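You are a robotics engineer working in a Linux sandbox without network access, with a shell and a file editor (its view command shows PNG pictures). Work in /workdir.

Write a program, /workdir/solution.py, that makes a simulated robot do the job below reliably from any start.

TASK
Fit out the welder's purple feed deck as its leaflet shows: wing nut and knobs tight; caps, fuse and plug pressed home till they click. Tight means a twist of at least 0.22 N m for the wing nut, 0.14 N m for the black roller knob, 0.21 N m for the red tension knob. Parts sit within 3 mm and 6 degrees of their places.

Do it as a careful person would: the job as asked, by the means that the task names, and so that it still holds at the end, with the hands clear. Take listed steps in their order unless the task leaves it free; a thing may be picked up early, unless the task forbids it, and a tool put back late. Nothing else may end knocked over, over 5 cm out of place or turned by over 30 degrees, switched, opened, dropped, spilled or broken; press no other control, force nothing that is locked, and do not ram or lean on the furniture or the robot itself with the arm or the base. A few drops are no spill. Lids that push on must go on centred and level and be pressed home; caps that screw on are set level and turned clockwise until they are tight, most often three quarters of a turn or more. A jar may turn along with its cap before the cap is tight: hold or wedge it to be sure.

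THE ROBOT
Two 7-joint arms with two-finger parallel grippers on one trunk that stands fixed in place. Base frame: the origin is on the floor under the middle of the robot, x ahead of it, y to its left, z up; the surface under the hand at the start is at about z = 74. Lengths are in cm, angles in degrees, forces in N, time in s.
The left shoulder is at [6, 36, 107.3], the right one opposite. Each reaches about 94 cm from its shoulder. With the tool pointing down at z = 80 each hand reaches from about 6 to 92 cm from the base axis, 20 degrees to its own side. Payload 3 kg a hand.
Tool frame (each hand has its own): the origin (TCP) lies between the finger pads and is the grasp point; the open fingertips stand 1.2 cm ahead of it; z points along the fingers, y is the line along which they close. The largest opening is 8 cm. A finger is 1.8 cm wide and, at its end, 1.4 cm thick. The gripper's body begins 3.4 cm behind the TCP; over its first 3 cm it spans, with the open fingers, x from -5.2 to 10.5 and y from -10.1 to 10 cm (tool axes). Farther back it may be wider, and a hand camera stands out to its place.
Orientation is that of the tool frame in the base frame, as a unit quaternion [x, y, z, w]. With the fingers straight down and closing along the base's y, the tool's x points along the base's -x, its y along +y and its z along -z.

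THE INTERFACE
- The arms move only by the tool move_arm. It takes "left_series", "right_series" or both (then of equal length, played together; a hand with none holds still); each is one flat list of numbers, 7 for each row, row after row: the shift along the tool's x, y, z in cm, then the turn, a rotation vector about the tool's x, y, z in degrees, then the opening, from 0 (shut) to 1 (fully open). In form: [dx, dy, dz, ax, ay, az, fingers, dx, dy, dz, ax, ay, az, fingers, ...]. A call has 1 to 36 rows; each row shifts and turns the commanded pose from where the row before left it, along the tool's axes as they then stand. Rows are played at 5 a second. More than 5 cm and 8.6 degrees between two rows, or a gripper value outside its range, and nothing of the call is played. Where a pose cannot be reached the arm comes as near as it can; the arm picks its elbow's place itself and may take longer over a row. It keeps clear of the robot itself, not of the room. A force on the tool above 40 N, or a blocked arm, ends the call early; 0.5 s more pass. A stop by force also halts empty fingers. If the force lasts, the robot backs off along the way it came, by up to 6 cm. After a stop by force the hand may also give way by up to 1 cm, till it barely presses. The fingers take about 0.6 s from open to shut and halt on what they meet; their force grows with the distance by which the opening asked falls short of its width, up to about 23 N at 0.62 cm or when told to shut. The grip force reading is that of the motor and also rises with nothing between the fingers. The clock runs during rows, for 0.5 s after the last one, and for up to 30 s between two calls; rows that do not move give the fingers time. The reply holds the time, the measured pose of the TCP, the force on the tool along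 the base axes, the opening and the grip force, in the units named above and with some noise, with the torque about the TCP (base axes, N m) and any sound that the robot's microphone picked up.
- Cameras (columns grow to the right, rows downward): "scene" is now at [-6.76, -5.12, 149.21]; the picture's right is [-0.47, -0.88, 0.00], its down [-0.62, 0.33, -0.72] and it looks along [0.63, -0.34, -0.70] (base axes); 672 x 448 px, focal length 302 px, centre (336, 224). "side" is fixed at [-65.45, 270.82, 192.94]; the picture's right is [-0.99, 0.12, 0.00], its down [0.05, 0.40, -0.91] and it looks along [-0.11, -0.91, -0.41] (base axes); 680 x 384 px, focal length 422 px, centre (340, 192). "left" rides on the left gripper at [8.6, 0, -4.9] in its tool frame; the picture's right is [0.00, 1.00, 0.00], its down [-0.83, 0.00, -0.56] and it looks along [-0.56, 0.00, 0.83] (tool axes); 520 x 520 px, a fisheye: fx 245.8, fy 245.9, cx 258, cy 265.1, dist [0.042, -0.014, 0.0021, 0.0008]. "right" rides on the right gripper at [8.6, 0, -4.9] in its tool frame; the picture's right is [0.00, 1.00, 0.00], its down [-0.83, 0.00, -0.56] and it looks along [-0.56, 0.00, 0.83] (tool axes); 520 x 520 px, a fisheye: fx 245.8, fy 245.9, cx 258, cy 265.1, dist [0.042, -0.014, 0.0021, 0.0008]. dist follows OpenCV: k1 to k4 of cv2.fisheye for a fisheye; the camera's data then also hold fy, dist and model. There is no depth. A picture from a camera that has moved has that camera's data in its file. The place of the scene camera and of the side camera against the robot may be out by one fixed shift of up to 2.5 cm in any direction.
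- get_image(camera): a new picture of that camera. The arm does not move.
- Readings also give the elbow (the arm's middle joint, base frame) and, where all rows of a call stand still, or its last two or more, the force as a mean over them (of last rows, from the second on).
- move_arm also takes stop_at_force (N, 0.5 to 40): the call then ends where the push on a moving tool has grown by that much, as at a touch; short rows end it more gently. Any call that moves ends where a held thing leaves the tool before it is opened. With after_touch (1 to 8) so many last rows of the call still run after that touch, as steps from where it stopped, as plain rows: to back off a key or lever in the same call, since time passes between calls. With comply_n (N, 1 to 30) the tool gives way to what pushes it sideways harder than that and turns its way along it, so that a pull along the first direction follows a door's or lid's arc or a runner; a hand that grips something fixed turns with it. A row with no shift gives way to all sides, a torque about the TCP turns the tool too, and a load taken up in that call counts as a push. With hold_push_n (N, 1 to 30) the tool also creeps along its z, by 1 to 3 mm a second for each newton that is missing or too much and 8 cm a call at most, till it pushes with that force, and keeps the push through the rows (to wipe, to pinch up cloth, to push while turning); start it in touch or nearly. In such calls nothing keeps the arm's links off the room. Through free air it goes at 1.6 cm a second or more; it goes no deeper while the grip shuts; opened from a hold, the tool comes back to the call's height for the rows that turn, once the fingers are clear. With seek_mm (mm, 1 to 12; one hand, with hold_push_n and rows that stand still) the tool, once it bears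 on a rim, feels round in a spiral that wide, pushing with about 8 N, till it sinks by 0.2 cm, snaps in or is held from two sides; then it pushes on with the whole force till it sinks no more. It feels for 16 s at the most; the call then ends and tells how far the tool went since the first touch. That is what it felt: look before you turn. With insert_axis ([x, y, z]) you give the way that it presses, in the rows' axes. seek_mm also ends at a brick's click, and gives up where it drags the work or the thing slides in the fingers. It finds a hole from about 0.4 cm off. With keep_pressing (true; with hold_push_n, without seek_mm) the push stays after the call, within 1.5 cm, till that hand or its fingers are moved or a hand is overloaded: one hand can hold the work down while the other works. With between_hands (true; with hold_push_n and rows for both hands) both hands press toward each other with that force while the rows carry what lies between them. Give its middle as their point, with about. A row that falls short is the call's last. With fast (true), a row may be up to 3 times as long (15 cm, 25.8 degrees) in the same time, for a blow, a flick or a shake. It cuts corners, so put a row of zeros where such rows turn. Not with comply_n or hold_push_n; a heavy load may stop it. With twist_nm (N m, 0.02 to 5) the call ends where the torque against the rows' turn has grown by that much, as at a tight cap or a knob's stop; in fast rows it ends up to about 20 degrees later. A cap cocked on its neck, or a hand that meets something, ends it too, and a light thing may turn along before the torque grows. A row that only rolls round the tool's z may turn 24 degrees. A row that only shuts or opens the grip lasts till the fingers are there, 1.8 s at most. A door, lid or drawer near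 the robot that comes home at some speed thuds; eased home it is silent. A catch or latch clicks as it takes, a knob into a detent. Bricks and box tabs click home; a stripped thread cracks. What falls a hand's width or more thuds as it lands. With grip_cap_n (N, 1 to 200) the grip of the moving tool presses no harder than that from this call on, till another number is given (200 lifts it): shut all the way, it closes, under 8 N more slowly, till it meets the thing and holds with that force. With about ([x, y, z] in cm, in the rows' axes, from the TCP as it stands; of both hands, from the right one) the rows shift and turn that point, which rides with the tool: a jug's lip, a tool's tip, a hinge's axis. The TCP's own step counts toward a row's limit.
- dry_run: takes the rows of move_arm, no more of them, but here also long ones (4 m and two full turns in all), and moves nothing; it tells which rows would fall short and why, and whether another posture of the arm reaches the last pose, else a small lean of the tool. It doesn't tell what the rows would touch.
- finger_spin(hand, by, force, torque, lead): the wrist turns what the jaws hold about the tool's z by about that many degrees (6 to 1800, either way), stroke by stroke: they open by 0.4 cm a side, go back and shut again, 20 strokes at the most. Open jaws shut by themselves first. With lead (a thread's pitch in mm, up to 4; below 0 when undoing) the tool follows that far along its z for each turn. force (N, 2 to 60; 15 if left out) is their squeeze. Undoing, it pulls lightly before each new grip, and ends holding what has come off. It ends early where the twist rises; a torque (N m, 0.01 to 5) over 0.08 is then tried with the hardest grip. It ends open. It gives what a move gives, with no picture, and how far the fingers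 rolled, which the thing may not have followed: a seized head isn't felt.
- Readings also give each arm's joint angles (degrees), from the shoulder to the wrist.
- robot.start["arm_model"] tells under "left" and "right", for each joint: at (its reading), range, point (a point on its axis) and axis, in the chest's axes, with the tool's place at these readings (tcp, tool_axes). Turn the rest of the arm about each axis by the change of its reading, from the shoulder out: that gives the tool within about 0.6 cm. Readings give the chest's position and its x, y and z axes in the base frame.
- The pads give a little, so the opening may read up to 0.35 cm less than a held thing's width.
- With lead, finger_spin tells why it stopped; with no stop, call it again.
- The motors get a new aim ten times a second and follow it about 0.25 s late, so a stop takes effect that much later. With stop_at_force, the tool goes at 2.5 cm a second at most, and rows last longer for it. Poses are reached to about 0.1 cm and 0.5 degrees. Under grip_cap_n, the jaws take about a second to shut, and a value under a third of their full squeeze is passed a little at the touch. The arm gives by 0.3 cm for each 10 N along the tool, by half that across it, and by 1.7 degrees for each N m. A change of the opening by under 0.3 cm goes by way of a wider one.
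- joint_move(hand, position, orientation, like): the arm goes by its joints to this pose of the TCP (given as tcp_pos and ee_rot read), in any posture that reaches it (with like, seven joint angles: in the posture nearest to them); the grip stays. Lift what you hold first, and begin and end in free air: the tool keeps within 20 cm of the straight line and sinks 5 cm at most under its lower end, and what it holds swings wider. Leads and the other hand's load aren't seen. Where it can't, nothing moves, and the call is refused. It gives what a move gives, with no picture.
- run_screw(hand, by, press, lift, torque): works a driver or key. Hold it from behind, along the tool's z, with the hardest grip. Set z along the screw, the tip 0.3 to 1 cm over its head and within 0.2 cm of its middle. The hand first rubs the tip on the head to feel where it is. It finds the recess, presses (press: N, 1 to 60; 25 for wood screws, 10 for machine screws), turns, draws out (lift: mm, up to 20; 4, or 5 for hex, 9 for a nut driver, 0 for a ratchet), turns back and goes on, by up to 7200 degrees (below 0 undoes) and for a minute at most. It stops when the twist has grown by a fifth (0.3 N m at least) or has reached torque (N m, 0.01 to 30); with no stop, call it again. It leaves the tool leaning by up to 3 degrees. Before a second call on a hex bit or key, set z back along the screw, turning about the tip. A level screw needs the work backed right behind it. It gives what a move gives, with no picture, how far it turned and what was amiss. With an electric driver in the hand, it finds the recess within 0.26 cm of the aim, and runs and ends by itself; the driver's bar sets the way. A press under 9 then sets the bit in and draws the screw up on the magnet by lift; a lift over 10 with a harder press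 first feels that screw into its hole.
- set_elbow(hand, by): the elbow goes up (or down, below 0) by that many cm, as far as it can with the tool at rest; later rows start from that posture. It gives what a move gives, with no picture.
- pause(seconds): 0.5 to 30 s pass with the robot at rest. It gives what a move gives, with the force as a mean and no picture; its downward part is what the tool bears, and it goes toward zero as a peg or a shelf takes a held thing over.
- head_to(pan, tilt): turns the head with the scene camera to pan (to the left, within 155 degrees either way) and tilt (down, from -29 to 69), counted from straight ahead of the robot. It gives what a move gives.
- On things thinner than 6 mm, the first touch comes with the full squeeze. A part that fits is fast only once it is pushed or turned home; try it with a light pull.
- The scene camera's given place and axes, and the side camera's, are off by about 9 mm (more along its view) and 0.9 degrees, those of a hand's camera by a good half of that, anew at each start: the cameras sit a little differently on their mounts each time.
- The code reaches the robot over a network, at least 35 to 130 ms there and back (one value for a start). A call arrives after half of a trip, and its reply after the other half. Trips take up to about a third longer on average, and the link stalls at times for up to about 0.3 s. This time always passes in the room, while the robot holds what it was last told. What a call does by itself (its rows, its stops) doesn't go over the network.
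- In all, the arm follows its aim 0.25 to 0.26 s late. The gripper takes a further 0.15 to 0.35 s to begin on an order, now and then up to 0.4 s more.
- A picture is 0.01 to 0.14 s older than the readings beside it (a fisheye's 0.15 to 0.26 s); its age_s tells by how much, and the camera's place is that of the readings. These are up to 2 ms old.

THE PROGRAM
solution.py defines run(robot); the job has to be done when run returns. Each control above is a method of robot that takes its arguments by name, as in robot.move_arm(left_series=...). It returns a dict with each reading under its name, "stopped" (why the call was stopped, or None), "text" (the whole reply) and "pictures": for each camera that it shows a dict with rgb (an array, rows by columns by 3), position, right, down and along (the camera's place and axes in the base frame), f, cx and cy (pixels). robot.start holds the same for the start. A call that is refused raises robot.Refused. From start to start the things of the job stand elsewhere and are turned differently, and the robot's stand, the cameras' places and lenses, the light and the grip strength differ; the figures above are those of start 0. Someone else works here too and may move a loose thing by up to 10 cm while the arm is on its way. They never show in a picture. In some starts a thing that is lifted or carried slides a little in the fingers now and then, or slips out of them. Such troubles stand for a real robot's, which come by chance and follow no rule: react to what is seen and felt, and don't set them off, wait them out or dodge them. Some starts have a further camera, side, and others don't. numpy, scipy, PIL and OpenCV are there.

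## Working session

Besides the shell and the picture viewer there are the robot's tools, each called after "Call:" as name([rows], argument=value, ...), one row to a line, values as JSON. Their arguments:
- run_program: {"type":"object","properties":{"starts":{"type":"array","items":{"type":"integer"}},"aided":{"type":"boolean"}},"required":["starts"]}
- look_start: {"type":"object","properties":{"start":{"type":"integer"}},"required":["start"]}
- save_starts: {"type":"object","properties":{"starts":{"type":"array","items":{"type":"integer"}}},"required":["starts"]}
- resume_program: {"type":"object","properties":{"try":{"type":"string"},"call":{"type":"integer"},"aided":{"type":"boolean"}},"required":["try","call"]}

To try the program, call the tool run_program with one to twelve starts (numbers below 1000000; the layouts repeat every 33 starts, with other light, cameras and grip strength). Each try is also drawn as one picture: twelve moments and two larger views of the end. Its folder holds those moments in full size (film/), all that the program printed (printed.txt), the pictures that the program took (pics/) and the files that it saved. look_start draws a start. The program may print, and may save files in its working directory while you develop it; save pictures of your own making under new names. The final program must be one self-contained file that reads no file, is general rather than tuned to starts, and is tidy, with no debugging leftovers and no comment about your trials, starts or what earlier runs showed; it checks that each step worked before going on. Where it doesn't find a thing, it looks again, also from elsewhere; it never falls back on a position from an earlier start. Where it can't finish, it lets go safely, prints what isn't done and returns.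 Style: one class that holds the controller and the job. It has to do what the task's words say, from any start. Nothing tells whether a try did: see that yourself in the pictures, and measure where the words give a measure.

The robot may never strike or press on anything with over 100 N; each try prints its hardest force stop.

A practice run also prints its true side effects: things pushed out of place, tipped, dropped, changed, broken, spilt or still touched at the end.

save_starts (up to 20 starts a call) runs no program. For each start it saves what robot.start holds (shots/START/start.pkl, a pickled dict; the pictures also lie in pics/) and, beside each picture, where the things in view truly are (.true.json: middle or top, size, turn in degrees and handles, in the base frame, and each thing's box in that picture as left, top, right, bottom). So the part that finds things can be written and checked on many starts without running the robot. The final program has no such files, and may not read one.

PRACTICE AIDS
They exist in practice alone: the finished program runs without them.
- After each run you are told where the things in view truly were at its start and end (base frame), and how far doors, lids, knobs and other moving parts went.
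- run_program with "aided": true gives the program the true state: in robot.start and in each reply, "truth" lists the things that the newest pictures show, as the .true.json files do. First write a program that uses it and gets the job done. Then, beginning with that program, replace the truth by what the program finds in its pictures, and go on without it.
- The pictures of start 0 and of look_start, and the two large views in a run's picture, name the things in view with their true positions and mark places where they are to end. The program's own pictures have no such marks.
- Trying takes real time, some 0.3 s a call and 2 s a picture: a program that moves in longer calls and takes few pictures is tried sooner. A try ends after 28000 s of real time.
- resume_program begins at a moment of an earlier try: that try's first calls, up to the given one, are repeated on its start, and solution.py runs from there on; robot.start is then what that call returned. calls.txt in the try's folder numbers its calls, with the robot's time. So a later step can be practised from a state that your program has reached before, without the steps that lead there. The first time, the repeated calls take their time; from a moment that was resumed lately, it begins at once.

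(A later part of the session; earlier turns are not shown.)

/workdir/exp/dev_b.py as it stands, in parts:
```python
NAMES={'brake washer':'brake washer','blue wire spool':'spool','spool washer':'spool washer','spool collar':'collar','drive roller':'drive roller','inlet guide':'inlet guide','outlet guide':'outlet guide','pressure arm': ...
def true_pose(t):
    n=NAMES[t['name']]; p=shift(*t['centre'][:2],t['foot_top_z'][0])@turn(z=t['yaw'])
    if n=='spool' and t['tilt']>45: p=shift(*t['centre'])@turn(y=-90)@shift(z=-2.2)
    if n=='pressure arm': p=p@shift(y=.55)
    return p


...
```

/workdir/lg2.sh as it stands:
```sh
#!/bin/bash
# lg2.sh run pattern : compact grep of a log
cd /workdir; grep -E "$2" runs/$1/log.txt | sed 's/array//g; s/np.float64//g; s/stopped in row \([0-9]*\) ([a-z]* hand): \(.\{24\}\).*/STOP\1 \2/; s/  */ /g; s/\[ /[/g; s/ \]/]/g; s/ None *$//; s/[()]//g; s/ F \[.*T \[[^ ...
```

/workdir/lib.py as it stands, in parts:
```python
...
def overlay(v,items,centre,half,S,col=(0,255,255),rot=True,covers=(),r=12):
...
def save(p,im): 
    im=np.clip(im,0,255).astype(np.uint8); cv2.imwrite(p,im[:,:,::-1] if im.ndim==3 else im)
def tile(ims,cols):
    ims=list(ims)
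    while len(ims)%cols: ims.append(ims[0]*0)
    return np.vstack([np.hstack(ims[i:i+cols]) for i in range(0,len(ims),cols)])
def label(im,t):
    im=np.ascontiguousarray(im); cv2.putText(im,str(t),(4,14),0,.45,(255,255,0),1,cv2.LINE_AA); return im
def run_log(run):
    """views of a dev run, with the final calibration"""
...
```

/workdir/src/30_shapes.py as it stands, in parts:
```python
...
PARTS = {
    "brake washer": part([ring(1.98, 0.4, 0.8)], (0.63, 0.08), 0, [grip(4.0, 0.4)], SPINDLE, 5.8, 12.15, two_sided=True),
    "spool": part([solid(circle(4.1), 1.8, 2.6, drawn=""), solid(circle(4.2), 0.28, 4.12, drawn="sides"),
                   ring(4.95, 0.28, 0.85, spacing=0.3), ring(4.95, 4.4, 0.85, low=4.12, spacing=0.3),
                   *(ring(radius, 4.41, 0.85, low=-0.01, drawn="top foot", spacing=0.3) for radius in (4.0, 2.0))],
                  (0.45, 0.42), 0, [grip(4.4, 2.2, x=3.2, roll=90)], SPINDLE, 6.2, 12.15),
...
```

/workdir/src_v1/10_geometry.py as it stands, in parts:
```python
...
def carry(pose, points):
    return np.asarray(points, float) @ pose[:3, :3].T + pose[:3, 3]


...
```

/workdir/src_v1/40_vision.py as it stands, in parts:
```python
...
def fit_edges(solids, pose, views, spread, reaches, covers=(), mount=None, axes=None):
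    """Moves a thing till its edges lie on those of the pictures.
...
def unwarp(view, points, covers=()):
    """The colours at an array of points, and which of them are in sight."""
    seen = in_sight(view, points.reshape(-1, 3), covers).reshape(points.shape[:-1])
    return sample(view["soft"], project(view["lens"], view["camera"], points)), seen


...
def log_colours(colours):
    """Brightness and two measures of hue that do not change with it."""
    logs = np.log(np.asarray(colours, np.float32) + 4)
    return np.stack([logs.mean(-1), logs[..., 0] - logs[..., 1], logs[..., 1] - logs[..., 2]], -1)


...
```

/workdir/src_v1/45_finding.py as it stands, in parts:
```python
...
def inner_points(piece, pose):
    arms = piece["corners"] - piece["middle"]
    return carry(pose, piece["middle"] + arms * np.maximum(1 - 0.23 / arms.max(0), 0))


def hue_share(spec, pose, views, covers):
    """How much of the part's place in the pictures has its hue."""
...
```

```bash
cd /workdir && ./lg2.sh 031_start26 "FOUND|SEARCH (fuse|yellow|red)|TAKE (red|yel)|LEAP|REFUSED|FAILURE|POST" | head -60; cat lib.py
```

```text
[68] 112.3 FOUND spool 0.66 [-0.02, 0.02, -0.05], 90
[68] 112.3 FOUND red knob 0.80 [-0.01, -0.06, -0.], 0
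[68] 112.3 FOUND yellow cap 0.75 [0.04, 0.06, -0.04], 0
[68] 112.3 FOUND fuse 0.37 [-0.12, 0.36, -0.05], 0
[68] 112.3 FOUND outlet guide 0.77 [-0.09, -0.01, -0.05], 0
[68] 112.3 FOUND plug 0.86 [-0.01, 0.02, 0.03], 0
[68] 112.3 FOUND brake washer 0.84 [-0.04, -0.02, -0.], 0
[68] 112.3 FOUND green cap 0.78 [-0.01, -0.01, -0.04], 0
[68] 112.3 FOUND pressure arm 0.87 [-0.04, 0.02, -0.02], 0
[68] 112.3 FOUND wing nut 0.80 [-0.02, -0.05, 0.02], 0
[68] 112.3 FOUND inlet guide 0.80 [-0.07, -0.01, -0.05], 0
[68] 112.3 FOUND spool washer 0.81 [-0.03, 0.01, 0.01], 0
[68] 112.3 FOUND drive roller 0.88 [0.02, -0.02, 0.01], 0
[68] 112.3 FOUND black knob 0.86 [-0.03, -0.02, 0.], 0
[68] 112.3 FOUND collar 0.91 [-0.02, -0. , 0.02], 0
[68] 112.3 FOUND idler bearing 0.91 [-0.08, 0.02, 0.], 0
[68] 112.3 FOUND fuse 0.37 [-0.12, 0.36, -0.05], 0
[564] 969.6 LEAP [35.1 5.6 -40.6 131.8 -20.7 49. 113.6] [113.72 24.8 -103.34 133.67 24.68 75.71 -191.03] [45.96 -25.09 99.]
[565] 969.6 REFUSED joint_move [35.1 5.6 -40.6 131.8 -20.7 49. 113.6] [113.72 24.8 -103.34 133.67 24.68 75.71 -191.03]
[771] 1266.4 LEAP [3.9 -20.9 11.9 157.5 11. 31.6 -196.3] [-16.21 70.98 23.18 33.16 -7.12 58.85 -39.18] [92.32 -44.93 94.]
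[775] 1273.0 SEARCH yellow cap [33.91 -23.16 1.01] 19 0.91 0, [0.03, 0.01, -0.04], 0 [33.97, -23.07, 0.01], 163.0, 0
[776] 1278.1 LEAP [-15.5 69.6 19.6 35.3 -3.1 57.7 -40.3] [-41.91 -6.34 49.21 142.27 13.32 30.85 -200.47] [55.98 -29.84 97.75]
[781] 1290.7 LEAP [-40.9 -6.7 48.4 142.5 13.7 30.7 -200.5] [-16.18 71.01 23.26 33.12 -7.22 58.86 -39.12] [92.33 -44.88 94.]
[785] 1297.5 SEARCH yellow cap [33.92 -23.11 1.01] 19 0.92 0, [0.02, 0.03, -0.04], 0 [33.97, -23.07, 0.01], 163.0, 0
[786] 1303.3 LEAP [-14.2 73.8 20.8 27.4 -4.9 61.2 -39.9] [-41.9 -6.33 49.2 142.27 13.31 30.85 -200.48] [55.99 -29.85 97.75]
[791] 1316.1 LEAP [-41.3 -6.1 48.4 141.9 13.1 31.1 -199.9] [-15.95 71.22 22.81 32.61 -6.77 59.08 -39.26] [92.35 -44.9 94.]
[795] 1322.8 SEARCH yellow cap [33.94 -23.13 1.01] 19 0.92 0, [0.02, 0. , -0.04], 0 [33.97, -23.07, 0.01], 163.0, 0
[796] 1328.6 LEAP [-14.6 70.8 18.6 32.2 -2.2 59.3 -40.3] [-41.9 -6.34 49.2 142.27 13.3 30.85 -200.45] [55.98 -29.84 97.75]
[801] 1341.2 LEAP [-40.7 -7.1 48. 142.4 13.8 31. -200.3] [-15.82 71. 22.26 32.91 -6.18 58.92 -39.37] [92.34 -44.87 94.]
[805] 1348.2 SEARCH yellow cap [33.93 -23.1 1.01] 19 0.84 0, [0.02, 0.03, -0.04], 0 [33.97, -23.07, 0.01], 163.0, 0
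[805] 1348.2 FAILURE yellow cap the troubles do not end [33.97, -23.07, 0.01], 163.0, 0
[805] 1348.2 TAKE red knob right lean 0 yaw -0.05 opening 4.00 turns False
[806] 1353.6 TAKE red knob right lean 0 yaw 14.95 opening 4.00 turns False
[807] 1356.7 TAKE red knob right lean 0 yaw -15.05 opening 4.00 turns False
[808] 1359.7 TAKE red knob right lean 0 yaw 29.95 opening 4.00 turns False
[809] 1362.7 TAKE red knob right lean 0 yaw -30.05 opening 4.00 turns False
[810] 1365.7 FAILURE red knob the troubles do not end [-23.54, -11.32, 0.01], -69.0, 0
[816] 1375.4 SEARCH fuse [8.88 -30.46 1.01] 19 0.29 0, [-0.03, 0.06, -0.05], 0 [8.78, -30.09, 0.01], 49.0, 0
[822] 1385.6 SEARCH fuse [-0.02 -28. 1.01] 19 0.62 180, [-0.01, 0.04, -0.06], 0 [8.78, -30.09, 0.01], 49.0, 0
[834] 1409.0 SEARCH fuse [8.77 -30.14 1.36] 13 0.22 0, [-0.04, 0.04, -0.05], 0 [8.78, -30.09, 0.01], 49.0, 0
[840] 1421.6 SEARCH fuse [17.98 -28.01 1.01] 19 0.62 180, [-0.04, 0.02, -0.06], 0 [8.78, -30.09, 0.01], 49.0, 0
[852] 1445.7 SEARCH fuse [8.79 -30.12 1.36] 13 0.26 0, [-0.04, 0.04, -0.05], 0 [8.78, -30.09, 0.01], 49.0, 0
[856] 1455.3 LEAP [12.3 -10.1 2.5 141.4 1.9 60.5 6.] [12.12 68.27 -21.74 32.72 20.67 117.08 0.46] [72.17 -29. 91.67]
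[860] 1461.1 SEARCH fuse [-0.01 -8. 6.2] 19 0.31 90, [0.41, 0.42, 0.5], 0 [8.78, -30.09, 0.01], 49.0, 0
[871] 1481.3 SEARCH fuse [8.34 -30.52 0.81] 13 0.21 0, [-0.03, 0.04, -0.05], 0 [8.78, -30.09, 0.01], 49.0, 0
[877] 1490.9 SEARCH fuse [17.99 -8.01 1.01] 19 0.08 90, [-25.96, -7.23, 0.5], 0 [8.78, -30.09, 0.01], 49.0, 0
[886] 1502.0 POST fuse 1.40 0.00 [8.78, -30.09, 0.01], 49.0, 0
[892] 1510.3 SEARCH fuse [-22.02 -27.98 1.01] 19 0.00 False [8.78, -30.09, 0.01], 49.0, 0
[898] 1517.3 SEARCH fuse [-22.01 -7.98 1.01] 19 0.00 False [8.78, -30.09, 0.01], 49.0, 0
[904] 1524.9 SEARCH fuse [0.01 10. 11.6] 19 0.00 False [8.78, -30.09, 0.01], 49.0, 0
[910] 1534.3 SEARCH fuse [18.01 9.99 1.01] 19 0.00 False [8.78, -30.09, 0.01], 49.0, 0
[916] 1543.4 SEARCH fuse [-21.99 10.02 1.01] 19 0.00 False [8.78, -30.09, 0.01], 49.0, 0
[924] 1558.1 SEARCH fuse [0.02 28. 1.61] 19 0.17 90, [17.06, -68.89, 0.5], 0 [8.78, -30.09, 0.01], 49.0, 0
[925] 1561.8 LEAP [25.4 -16.3 2.6 156. -29.8 21.5 54.3] [26.91 68.8 -22.54 33.49 21.28 80.01 44.51] [81.82 9.32 91.86]
[932] 1572.5 SEARCH fuse [18.02 27.99 1.01] 19 0.15 90, [8.11, -70.37, 0.5], 0 [8.78, -30.09, 0.01], 49.0, 0
[938] 1581.7 SEARCH fuse [-21.98 28.02 1.01] 19 0.21 90, [16.53, -68.88, 0.5], 0 [8.78, -30.09, 0.01], 49.0, 0
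[938] 1581.7 FAILURE fuse the fuse is not to be found [8.78, -30.09, 0.01], 49.0, 0
[1032] 1761.7 FAILURE plug the troubles do not end [-12.73, -13.01, 0.01], 44.0, 90
"""offline: all module-level code of the solution plus helpers"""
import json,glob,pickle,time,sys,os
for f in sorted(glob.glob('/workdir/src/[1-4]*.py')):
    if '49_' not in f: exec(compile(open(f).read(),f,'exec'))
np.set_printoptions(precision=3,suppress=True,linewidth=200)
CAM=np.eye(4); CAM[:3,3]=8.6,0,-4.9
def loadv(path,x=np.zeros(6),opening=8.,tool=None):
    global CAM
    c=json.load(open(path.replace('.png','.json'))); c['rgb']=cv2.imread(path)[:,:,::-1].copy()
    v=make_view(c,np.eye(4),opening,x)
    v=make_view(c,v['nominal']@inverse(CAM) if tool is None else tool,opening,x); v['path']=path
    return v
def start_of(s): return pickle.load(open(f'/workdir/shots/{s}/start.pkl','rb'))
def _cam():
    st=start_of(1); p=shift(*st['right_tcp_pos']); p[:3,:3]=Rotation.from_quat(st['right_ee_rot']).as_matrix()
    return inverse(p)@make_view(st['pictures']['right'],p,8,np.zeros(6))['nominal']
CAM=_cam()
def truth_of(s): return {t['name']:t for t in json.load(open(f'/workdir/shots/{s%33}/pics/000_scene.true.json'))['things']}
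def overlay(v,items,centre,half,S,col=(0,255,255),rot=True,covers=(),r=12):
    c=project(v['lens'],v['camera'],np.array(centre,float)); n=int(2*half*S)
    M=np.array([[S,0,n/2-S*c[0]],[0,S,n/2-S*c[1]]]); 
    if rot: M=np.array([[-S,0,n/2+S*c[0]],[0,-S,n/2+S*c[1]]])
    im=cv2.warpAffine(v['rgb'],M,(n,n),flags=cv2.INTER_CUBIC)
    for sol,pose in items:
        e=visible_edges(sol,pose,v['camera'][:3,3]); P=carry(pose,e[:,:3])
        if len(P)==0: continue
        P=P[in_sight(v,P,covers)]
        uv=project(v['lens'],v['camera'],P)@M[:,:2].T+M[:,2]
        for p in uv: cv2.circle(im,(int(p[0]*16),int(p[1]*16)),r,col,-1,cv2.LINE_AA,4)
    return im
def save(p,im): 
    im=np.clip(im,0,255).astype(np.uint8); cv2.imwrite(p,im[:,:,::-1] if im.ndim==3 else im)
def tile(ims,cols):
    ims=list(ims)
    while len(ims)%cols: ims.append(ims[0]*0)
    return np.vstack([np.hstack(ims[i:i+cols]) for i in range(0,len(ims),cols)])
def label(im,t):
    im=np.ascontiguousarray(im); cv2.putText(im,str(t),(4,14),0,.45,(255,255,0),1,cv2.LINE_AA); return im
def run_log(run):
    """views of a dev run, with the final calibration"""
    d=(glob.glob(f'/workdir/data/{run}')+glob.glob(f'/workdir/runs/{run}'))[0]; L=pickle.load(open(d+'/log.pkl','rb')); V=[]
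    files={h:sorted(glob.glob(f'{d}/pics/*_{h}.png')) for h in HANDS}; pos={f:np.array(json.load(open(f[:-3]+'json'))['position']) for h in HANDS for f in files[h]}
    for s in L['shots']:
        f=next((f for f in files[s['hand']] if np.linalg.norm(pos[f]-s['nominal'][:3,3])<.02),None)
        if f is None: continue
        files[s['hand']]=files[s['hand']][files[s['hand']].index(f)+1:]
        v=loadv(f,L['mount'][s['hand']],s['opening'],s['tool']); v['camera']=shift(*L.get('offset',{}).get(s['hand'],np.zeros(3)))@v['camera']; v.update(things=s.get('things'),truth=s.get('truth'),hand=s['hand'],balance=L['balance'][s['hand']],time=s['time'],held=s['held'],opening=s['opening']); V.append(v)
    return V,L
exec(open('/workdir/exp/dev.py').read().split("\n\n\n",1)[1].split("class Spy")[0])
def survey_of(run):
    V,L=run_log(run); S=[v for v in V if v['held'] is None and 'spool' not in v['things']]
    truth={NAMES[k]:t for k,t in truth_of(int(run.split('start')[1])).items() if k in NAMES}
    return S,S[-1]['things']['deck'],[(LEAFLET,p) for n,p in L['things'].items() if 'leaflet' in n],truth,V
```

```bash
cd /workdir && cat > t45.py <<'EOF'
from lib import *
V,L=run_log(sys.argv[1]); a,b=map(float,sys.argv[2:4]); ims=[]
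for v in V:
    if a<=v['time']<=b:
        print(v['time'],v['hand'],{k:(np.array(t['centre'])-v['things']['deck'][:3,3],t['yaw'],t['tilt']) for k,t in v['truth'].items() if any(w in k for w in sys.argv[4:])})
        ims.append(label(v['rgb'][::-1,::-1].copy(),v['time']))
save('v/a.png',tile(ims[:6],3))
EOF
python3 t45.py 031_start30 355 420 spool; sed -n '218,240p' runs/031_start30/replies.txt | cut -c1-220; sed -n '274,279p' runs/031_start30/replies.txt | cut -c1-220
```

```text
359.7 right {'blue wire spool': (array([0.481, 8.199, 8.411]), -80.0, 0), 'spool washer': (array([ 0.481,  8.199, 10.811]), -15.0, 0), 'spool collar': (array([ 4.881, 21.899,  0.711]), -170.0, 0)}
365.9 right {'blue wire spool': (array([0.481, 8.199, 8.411]), -80.0, 0), 'spool washer': (array([ 0.481,  8.199, 10.811]), -15.0, 0), 'spool collar': (array([ 4.881, 21.899,  0.711]), -170.0, 0)}
373.7 right {'blue wire spool': (array([0.481, 8.199, 8.411]), -80.0, 0), 'spool washer': (array([ 0.481,  8.199, 10.811]), -15.0, 0), 'spool collar': (array([ 4.881, 21.899,  0.711]), -170.0, 0)}
379.4 right {'blue wire spool': (array([0.481, 8.199, 8.411]), -80.0, 0), 'spool washer': (array([ 0.481,  8.199, 10.811]), -15.0, 0), 'spool collar': (array([ 0.581,  7.999, 14.211]), -171.0, 0)}
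393.8 right {'blue wire spool': (array([0.481, 8.199, 8.411]), -80.0, 0), 'spool washer': (array([ 0.381,  8.199, 14.811]), -30.0, 1), 'spool collar': (array([ 0.481,  8.199, 15.711]), 179.0, 1)}
396.3 right {'blue wire spool': (array([0.481, 8.199, 8.411]), -80.0, 0), 'spool washer': (array([ 7.281,  8.099, 18.711]), -46.0, 12), 'spool collar': (array([ 7.581,  8.199, 19.611]), 165.0, 12)}
398.9 right {'blue wire spool': (array([0.481, 8.199, 8.411]), -80.0, 0), 'spool washer': (array([ 2.181,  8.099, 21.411]), -48.0, 24), 'spool collar': (array([-13.019,   9.099,   0.711]), -69.0, 180)}
401.8 right {'blue wire spool': (array([0.481, 8.199, 8.411]), -80.0, 0), 'spool washer': (array([ 7.381,  8.099, 18.711]), -46.0, 12), 'spool collar': (array([-13.019,   9.099,   0.711]), -69.0, 180)}
404.4 right {'blue wire spool': (array([0.481, 8.199, 8.411]), -80.0, 0), 'spool washer': (array([ 2.281,  8.099, 21.411]), -48.0, 24), 'spool collar': (array([-13.019,   9.099,   0.711]), -69.0, 180)}
408.5 right {'blue wire spool': (array([0.481, 8.199, 8.411]), -80.0, 0), 'spool washer': (array([ 1.381,  6.699, 21.411]), -108.0, 24), 'spool collar': (array([-13.019,   9.099,   0.711]), -69.0, 180)}
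413.0 right {'blue wire spool': (array([0.481, 8.199, 8.411]), -80.0, 0), 'spool washer': (array([-1.219,  8.199, 25.511]), -48.0, 24), 'spool collar': (array([-13.019,   9.099,   0.711]), -69.0, 180)}
417.1 right {'blue wire spool': (array([0.481, 8.199, 8.411]), -80.0, 0), 'spool washer': (array([-0.319,  9.799, 25.511]), -108.0, 24), 'spool collar': (array([-13.019,   9.099,   0.711]), -69.0, 180)}
[218] move_arm {'right_series': 12} right joints allow a turn about the tool's z of: [150.0, -240.0]
[219] move_arm {'right_series': 1} right joints allow a turn about the tool's z of: [150.0, -240.0]
[220] get_image {'camera': 'right'} 
[221] move_arm {'right_series': 3} right joints allow a turn about the tool's z of: [150.0, -240.0]
[222] move_arm {'right_series': 1} right joints allow a turn about the tool's z of: [150.0, -240.0]
[223] move_arm {'right_series': 1} right joints allow a turn about the tool's z of: [150.0, -240.0]
[224] move_arm {'right_series': 1} right joints allow a turn about the tool's z of: [150.0, -240.0]
[225] move_arm {'right_series': 1} right joints allow a turn about the tool's z of: [150.0, -240.0]
[226] move_arm {'right_series': 1} right joints allow a turn about the tool's z of: [150.0, -240.0]
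[227] move_arm {'right_series': 1} right joints allow a turn about the tool's z of: [150.0, -240.0]
[228] move_arm {'right_series': 1} right joints allow a turn about the tool's z of: [150.0, -240.0]
[229] move_arm {'right_series': 1} right joints allow a turn about the tool's z of: [150.0, -240.0]
[230] move_arm {'right_series': 12, 'stop_at_force': 7} right joints allow a turn about the tool's z of: [150.0, -240.0]
[231] move_arm {'right_series': 3} right joints allow a turn about the tool's z of: [150.0, -240.0]
[232] move_arm {'right_series': 6} right joints allow a turn about the tool's z of: [150.0, -240.0]
[233] move_arm {'right_series': 1} right joints allow a turn about the tool's z of: [150.0, -240.0]
[234] get_image {'camera': 'right'} 
[235] move_arm {'right_series': 5} right joints allow a turn about the tool's z of: [120.0, -230.0]
[236] move_arm {'right_series': 1} right joints allow a turn about the tool's z of: [120.0, -230.0]
[237] get_image {'camera': 'right'} 
[238] move_arm {'right_series': 6} right joints allow a turn about the tool's z of: [140.0, -250.0]
[239] move_arm {'right_series': 1} right joints allow a turn about the tool's z of: [140.0, -250.0]
[240] get_image {'camera': 'right'} 
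[274] move_arm {'right_series': 8} right joints allow a turn about the tool's z of: [120.0, -230.0]
[275] move_arm {'right_series': 1} right joints allow a turn about the tool's z of: [120.0, -230.0]
[276] get_image {'camera': 'right'} 
[277] move_arm {'right_series': 6} right joints allow a turn about the tool's z of: [120.0, -230.0] heard: thud stopped in row 3 (right hand): the held thing left the tool; the commanded pose is now the measured one
[278] move_arm {'right_series': 3} right joints allow a turn about the tool's z of: [120.0, -230.0]
[279] move_arm {'right_series': 1} right joints allow a turn about the tool's z of: [120.0, -230.0]
```

View /workdir/v/a.png

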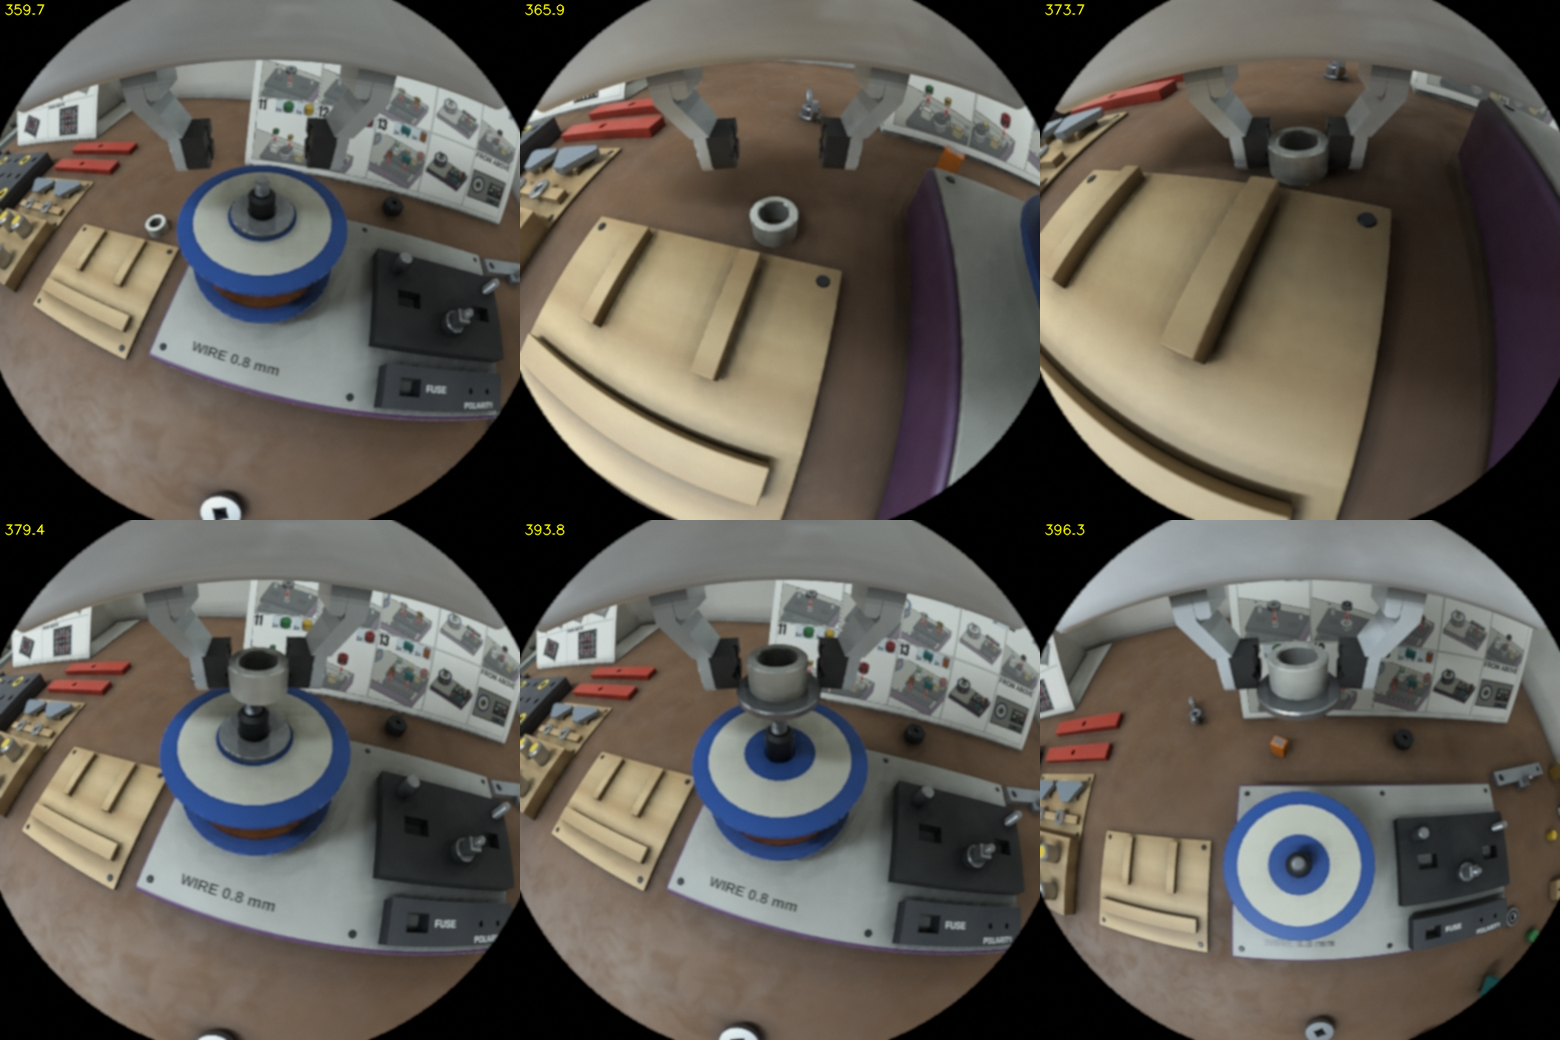

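```bash
cd /workdir && python3 - <<'EOF'
from lib import *
V,L=run_log('031_start30')
print([(v['time'],v['opening']) for v in V if 350<v['time']<450])
EOF
for r in runs/029_start2* runs/031_start*; do grep -E "of 1.15|DONE collar" $r/log.txt | tail -2 | sed 's/array//g; s/  */ /g' | awk '{printf "%s ", $0} END {print ""}' | sed 's/F \[.*T \[[^]]*\]//' | cut -c1-230; done
```

```text
[(359.7, 4.14), (365.9, 3.62), (373.7, 2.36), (379.4, 2.36), (393.8, 3.42), (396.3, 3.42), (398.9, 3.42), (401.8, 3.42), (404.4, 3.42), (408.5, 3.42), (413.0, 3.42), (417.1, 3.42), (422.9, 3.42), (425.5, 3.42), (429.0, 3.42), (433.0, 3.42), (435.6, 3.42), (440.6, 3.42), (443.9, 3.42), (447.2, 3.0), (449.9, 3.0)]
[181] 335.7 down False height -0.01 of 1.15 | at [ 0.53 8.21 12.25] yaw 15.06  w 2.31 32.90 None  [185] 340.0 DONE collar 0.08 0.85 (([0.03, 0.07, 0.02]), 0) 
[173] 328.5 down True height -0.03 of 1.15 | at [ 0.51 8.18 12.35] yaw 14.95  w 2.28 44.20 stopped in row 16 (right hand): the force on the tool changed by as much as was asked; the commanded pose now lies on the row's line, as fa
[231] 391.8 down True height -0.02 of 1.15 | at [ 0.56 8.13 12.46] yaw 14.65  w 2.30 41.40 stopped in row 15 (right hand): the force on the tool changed by as much as was asked; the commanded pose now lies on the row's line, as fa
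[184] 332.5 down True height 0.00 of 1.15 | at [ 0.51 8.22 12.32] yaw 15.17  w 2.35 29.80 stopped in row 16 (right hand): the force on the tool changed by as much as was asked; the commanded pose now lies on the row's line, as far
[266] 432.4 down True height -0.04 of 1.15 | at [ 0.49 8.21 12.37] yaw 15.06  w 2.36 22.10 stopped in row 16 (right hand): the force on the tool changed by as much as was asked; the commanded pose now lies on the row's line, as fa
[202] 352.1 down True height -0.04 of 1.15 | at [ 0.53 8.21 12.33] yaw 15.06  w 2.29 33.20 stopped in row 14 (right hand): the force on the tool changed by as much as was asked; the commanded pose now lies on the row's line, as fa


[265] 474.5 down True height 0.02 of 1.15 | at [ 0.58 8.19 12.34] yaw 14.93  w 2.29 40.20 stopped in row 16 (right hand): the force on the tool changed by as much as was asked; the commanded pose now lies on the row's line, as far
[285] 488.1 down True height -0.01 of 1.15 | at [ 0.54 8.17 12.32] yaw 14.95  w 2.34 35.40 stopped in row 16 (right hand): the force on the tool changed by as much as was asked; the commanded pose now lies on the row's line, as fa
[268] 409.3 down True height 1.18 of 1.15 | at [ 0.42 8.1 13.42] yaw 15.17  w 2.34 31.00 stopped in row 7 (right hand): the force on the tool changed by as much as was asked; the commanded pose now lies on the row's line, as far a
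[359] 564.4 down True height -0.37 of 1.15 | at [ 0.54 8.22 11.99] yaw 15.17  w 2.33 22.40 stopped in row 16 (right hand): the force on the tool changed by as much as was asked; the commanded pose now lies on the row's line, as fa
[267] 472.8 down True height -0.01 of 1.15 | at [ 0.53 8.25 12.38] yaw 15.17  w 2.28 38.70 stopped in row 16 (right hand): the force on the tool changed by as much as was asked; the commanded pose now lies on the row's line, as fa
[191] 338.1 down True height -0.03 of 1.15 | at [ 0.58 8.26 12.32] yaw 15.06  w 2.31 34.70 stopped in row 16 (right hand): the force on the tool changed by as much as was asked; the commanded pose now lies on the row's line, as fa
```

```bash
cd /workdir && cat > t46.py <<'EOF'
from lib import *
BACK={v:k for k,v in NAMES.items()}
name=sys.argv[1]; spec=PARTS[name]; ims=[]
for arg in sys.argv[2:]:
    run,a,b=arg.split(':'); V,L=run_log(run)
    for v in [v for v in V if float(a)<=v['time']<=float(b)][:3]:
        t=v['truth'][BACK[name]]; p=true_pose(t)
        p,sh=fit_edges(spec['solids'],p,[v],[.1,.1,0,0,0,1],(3,2,1.5))
        col,seen=unwarp(v,inner_points(spec['solids'][0],p)); hues=log_colours(col)[:,1:]-v['balance'][0]
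        print(run,v['time'],f'share {sh:.2f} hue {hue_share(spec,p,[v],()):.2f}',np.median(col,0),np.median(hues,0),v['balance'][0])
        d=np.linalg.norm(v['camera'][:3,3]-p[:3,3])
        for it in ([],[(spec['solids'],p)]): ims.append(label(cv2.resize(overlay(v,it,carry(p,spec['middle']),int(700/d),6),(230,230)),run[9:]+f' {sh:.2f}'))
save('v/a.png',tile(ims,6))
EOF
./lg2.sh 031_start0 "fuse" | head -12; ./lg2.sh 031_start31 "fuse" | head -8; ./lg2.sh 031_start32 "fuse" | head -12; python3 t46.py fuse 031_start26:1395:1410 031_start26:1370:1386
```

```text
[65] 102.2 FOUND fuse 0.55 [-0.02, -0.01, -0.05], 0
[846] 1323.5 TAKE fuse right lean 20 yaw -113.60 opening 2.38 turns True
[850] 1334.7 refit fuse [13. -34.35 0.01] moved 0.17 yaw 148.41 share 0.66 miss [0.08, 0.13, -0.06], 0
[856] 1342.6 hold fuse moved [-0.08 -0.07 0.01] [0. 0. -0.] share 0.53 true-held [-0.02, 0.13, -0.03], 4
[860] 1351.9 TESTDROP fuse way | at [-3.61 -8.12 13.21] yaw -16.59 w 2.57 0.10
[860] 1351.9 CHECKPOINT lost fuse860
[867] 1359.6 SEARCH fuse [-3.61 -8.14 5.] 19 0.80 90, [0.02, 0.02, 0.01], 90 [-6.52, -6.12, 5.41], 74.0, 90
[876] 1369.9 SEARCH fuse [-6.54 -6.14 6.2] 13 0.75 90, [0.06, 0.02, 0.01], 90 [-6.52, -6.12, 5.41], 74.0, 90
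[876] 1369.9 TAKE fuse right lean 10 yaw 151.48 opening 2.40 turns False
[880] 1382.9 refit fuse [-7.84 -5.46 6.2] moved 0.08 yaw -68.57 share 0.73 miss [0.13, -0.01, 0.01], 90
[884] 1389.3 hold fuse moved [-0.01 0.02 -0.02] [-0. 0. -0.] share 0.43 true-held [0.04, -0.07, 0.02], 90
[885] 1390.8 SET DOWN fuse tilt 17.50
[69] 113.0 FOUND fuse 0.63 [0.04, 0.04, -0.05], 0
[1634] 2392.7 TAKE fuse right lean 20 yaw -70.00 opening 2.44 turns True
[1638] 2402.6 refit fuse [1.8 -35.16 -0.01] moved 0.03 yaw 139.58 share 0.72 miss [0.01, 0.06, -0.05], 0
[1644] 2410.5 hold fuse moved [-0.05 -0.01 0.02] [0. -0. -0.] share 0.06 true-held [0.36, -0.86, 0.25], 4
[1645] 2412.0 SET DOWN fuse tilt 0.00
[1650] 2419.4 hold fuse moved [-0.07 0. -0.2] [-0.01 0.02 0.] share 0.29 true-held [0.94, -0.01, 0.26], 3
[1654] 2427.5 CHECKPOINT lost fuse1654
[1661] 2437.6 SEARCH fuse [-19.18 -9.09 0.99] 19 0.35 180, [0.05, 0.02, -0.06], 0 [-18.11, -9.02, -0.01], -3.0, 0
[68] 115.8 FOUND fuse 0.57 [0.01, 0.02, -0.06], 0
[1194] 2064.6 TAKE fuse right lean 0 yaw 60.23 opening 2.40 turns False
[1198] 2069.5 refit fuse [-19.67 -11.34 -0.01] moved 0.07 yaw 60.29 share 0.89 miss [0.01, -0.05, -0.06], 0
[1208] 2081.2 hold fuse moved [-0. -0.02 -0.02] [0. -0. 0.] share 0.79 true-held [0.03, -0.05, 0.03], 0
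[1212] 2087.4 TESTDROP fuse tilt | at [-19.61 -11.32 6.56] yaw 60.12 w 2.12 0.00
[1212] 2087.4 CHECKPOINT lost fuse1212
[1219] 2098.5 SEARCH fuse [-19.92 -11.84 0.99] 19 0.68 90, [-0.09, 0.01, 0.], 90 [-21.17, -13.89, -0.01], -40.0, 90
[1231] 2117.4 SEARCH fuse [-21.05 -13.93 0.79] 13 0.75 90, [-0.08, -0.02, -0.], 90 [-21.17, -13.89, -0.01], -40.0, 90
[1231] 2117.4 TAKE fuse right lean 30 yaw -118.89 opening 2.40 turns False
[1236] 2135.0 refit fuse [-21.81 -15.2 0.79] moved 0.17 yaw -13.78 share 0.69 miss [-0.01, 0.13, -0.], 90
[1242] 2143.2 hold fuse moved [-0. -0. -0.02] [0. -0. -0.] share 0.48 true-held [0.12, 0.16, -0.03], 90
[1243] 2144.8 SET DOWN fuse tilt 0.00
031_start26 1403.1 share 0.78 hue 0.22 [122.26   78.354  25.933] [0.604 0.922] [-0.061  0.024]
031_start26 1409.0 share 0.77 hue 0.19 [117.861  79.38   27.736] [0.605 0.941] [-0.061  0.024]
031_start26 1370.3 share 0.77 hue 0.10 [182.102 140.875 115.117] [0.301 0.209] [-0.061  0.024]
031_start26 1375.4 share 0.75 hue 0.30 [127.566  83.643  29.421] [0.586 0.86 ] [-0.061  0.024]
031_start26 1381.1 share 0.86 hue 0.46 [139.965  98.428  42.27 ] [0.542 0.692] [-0.061  0.024]
```

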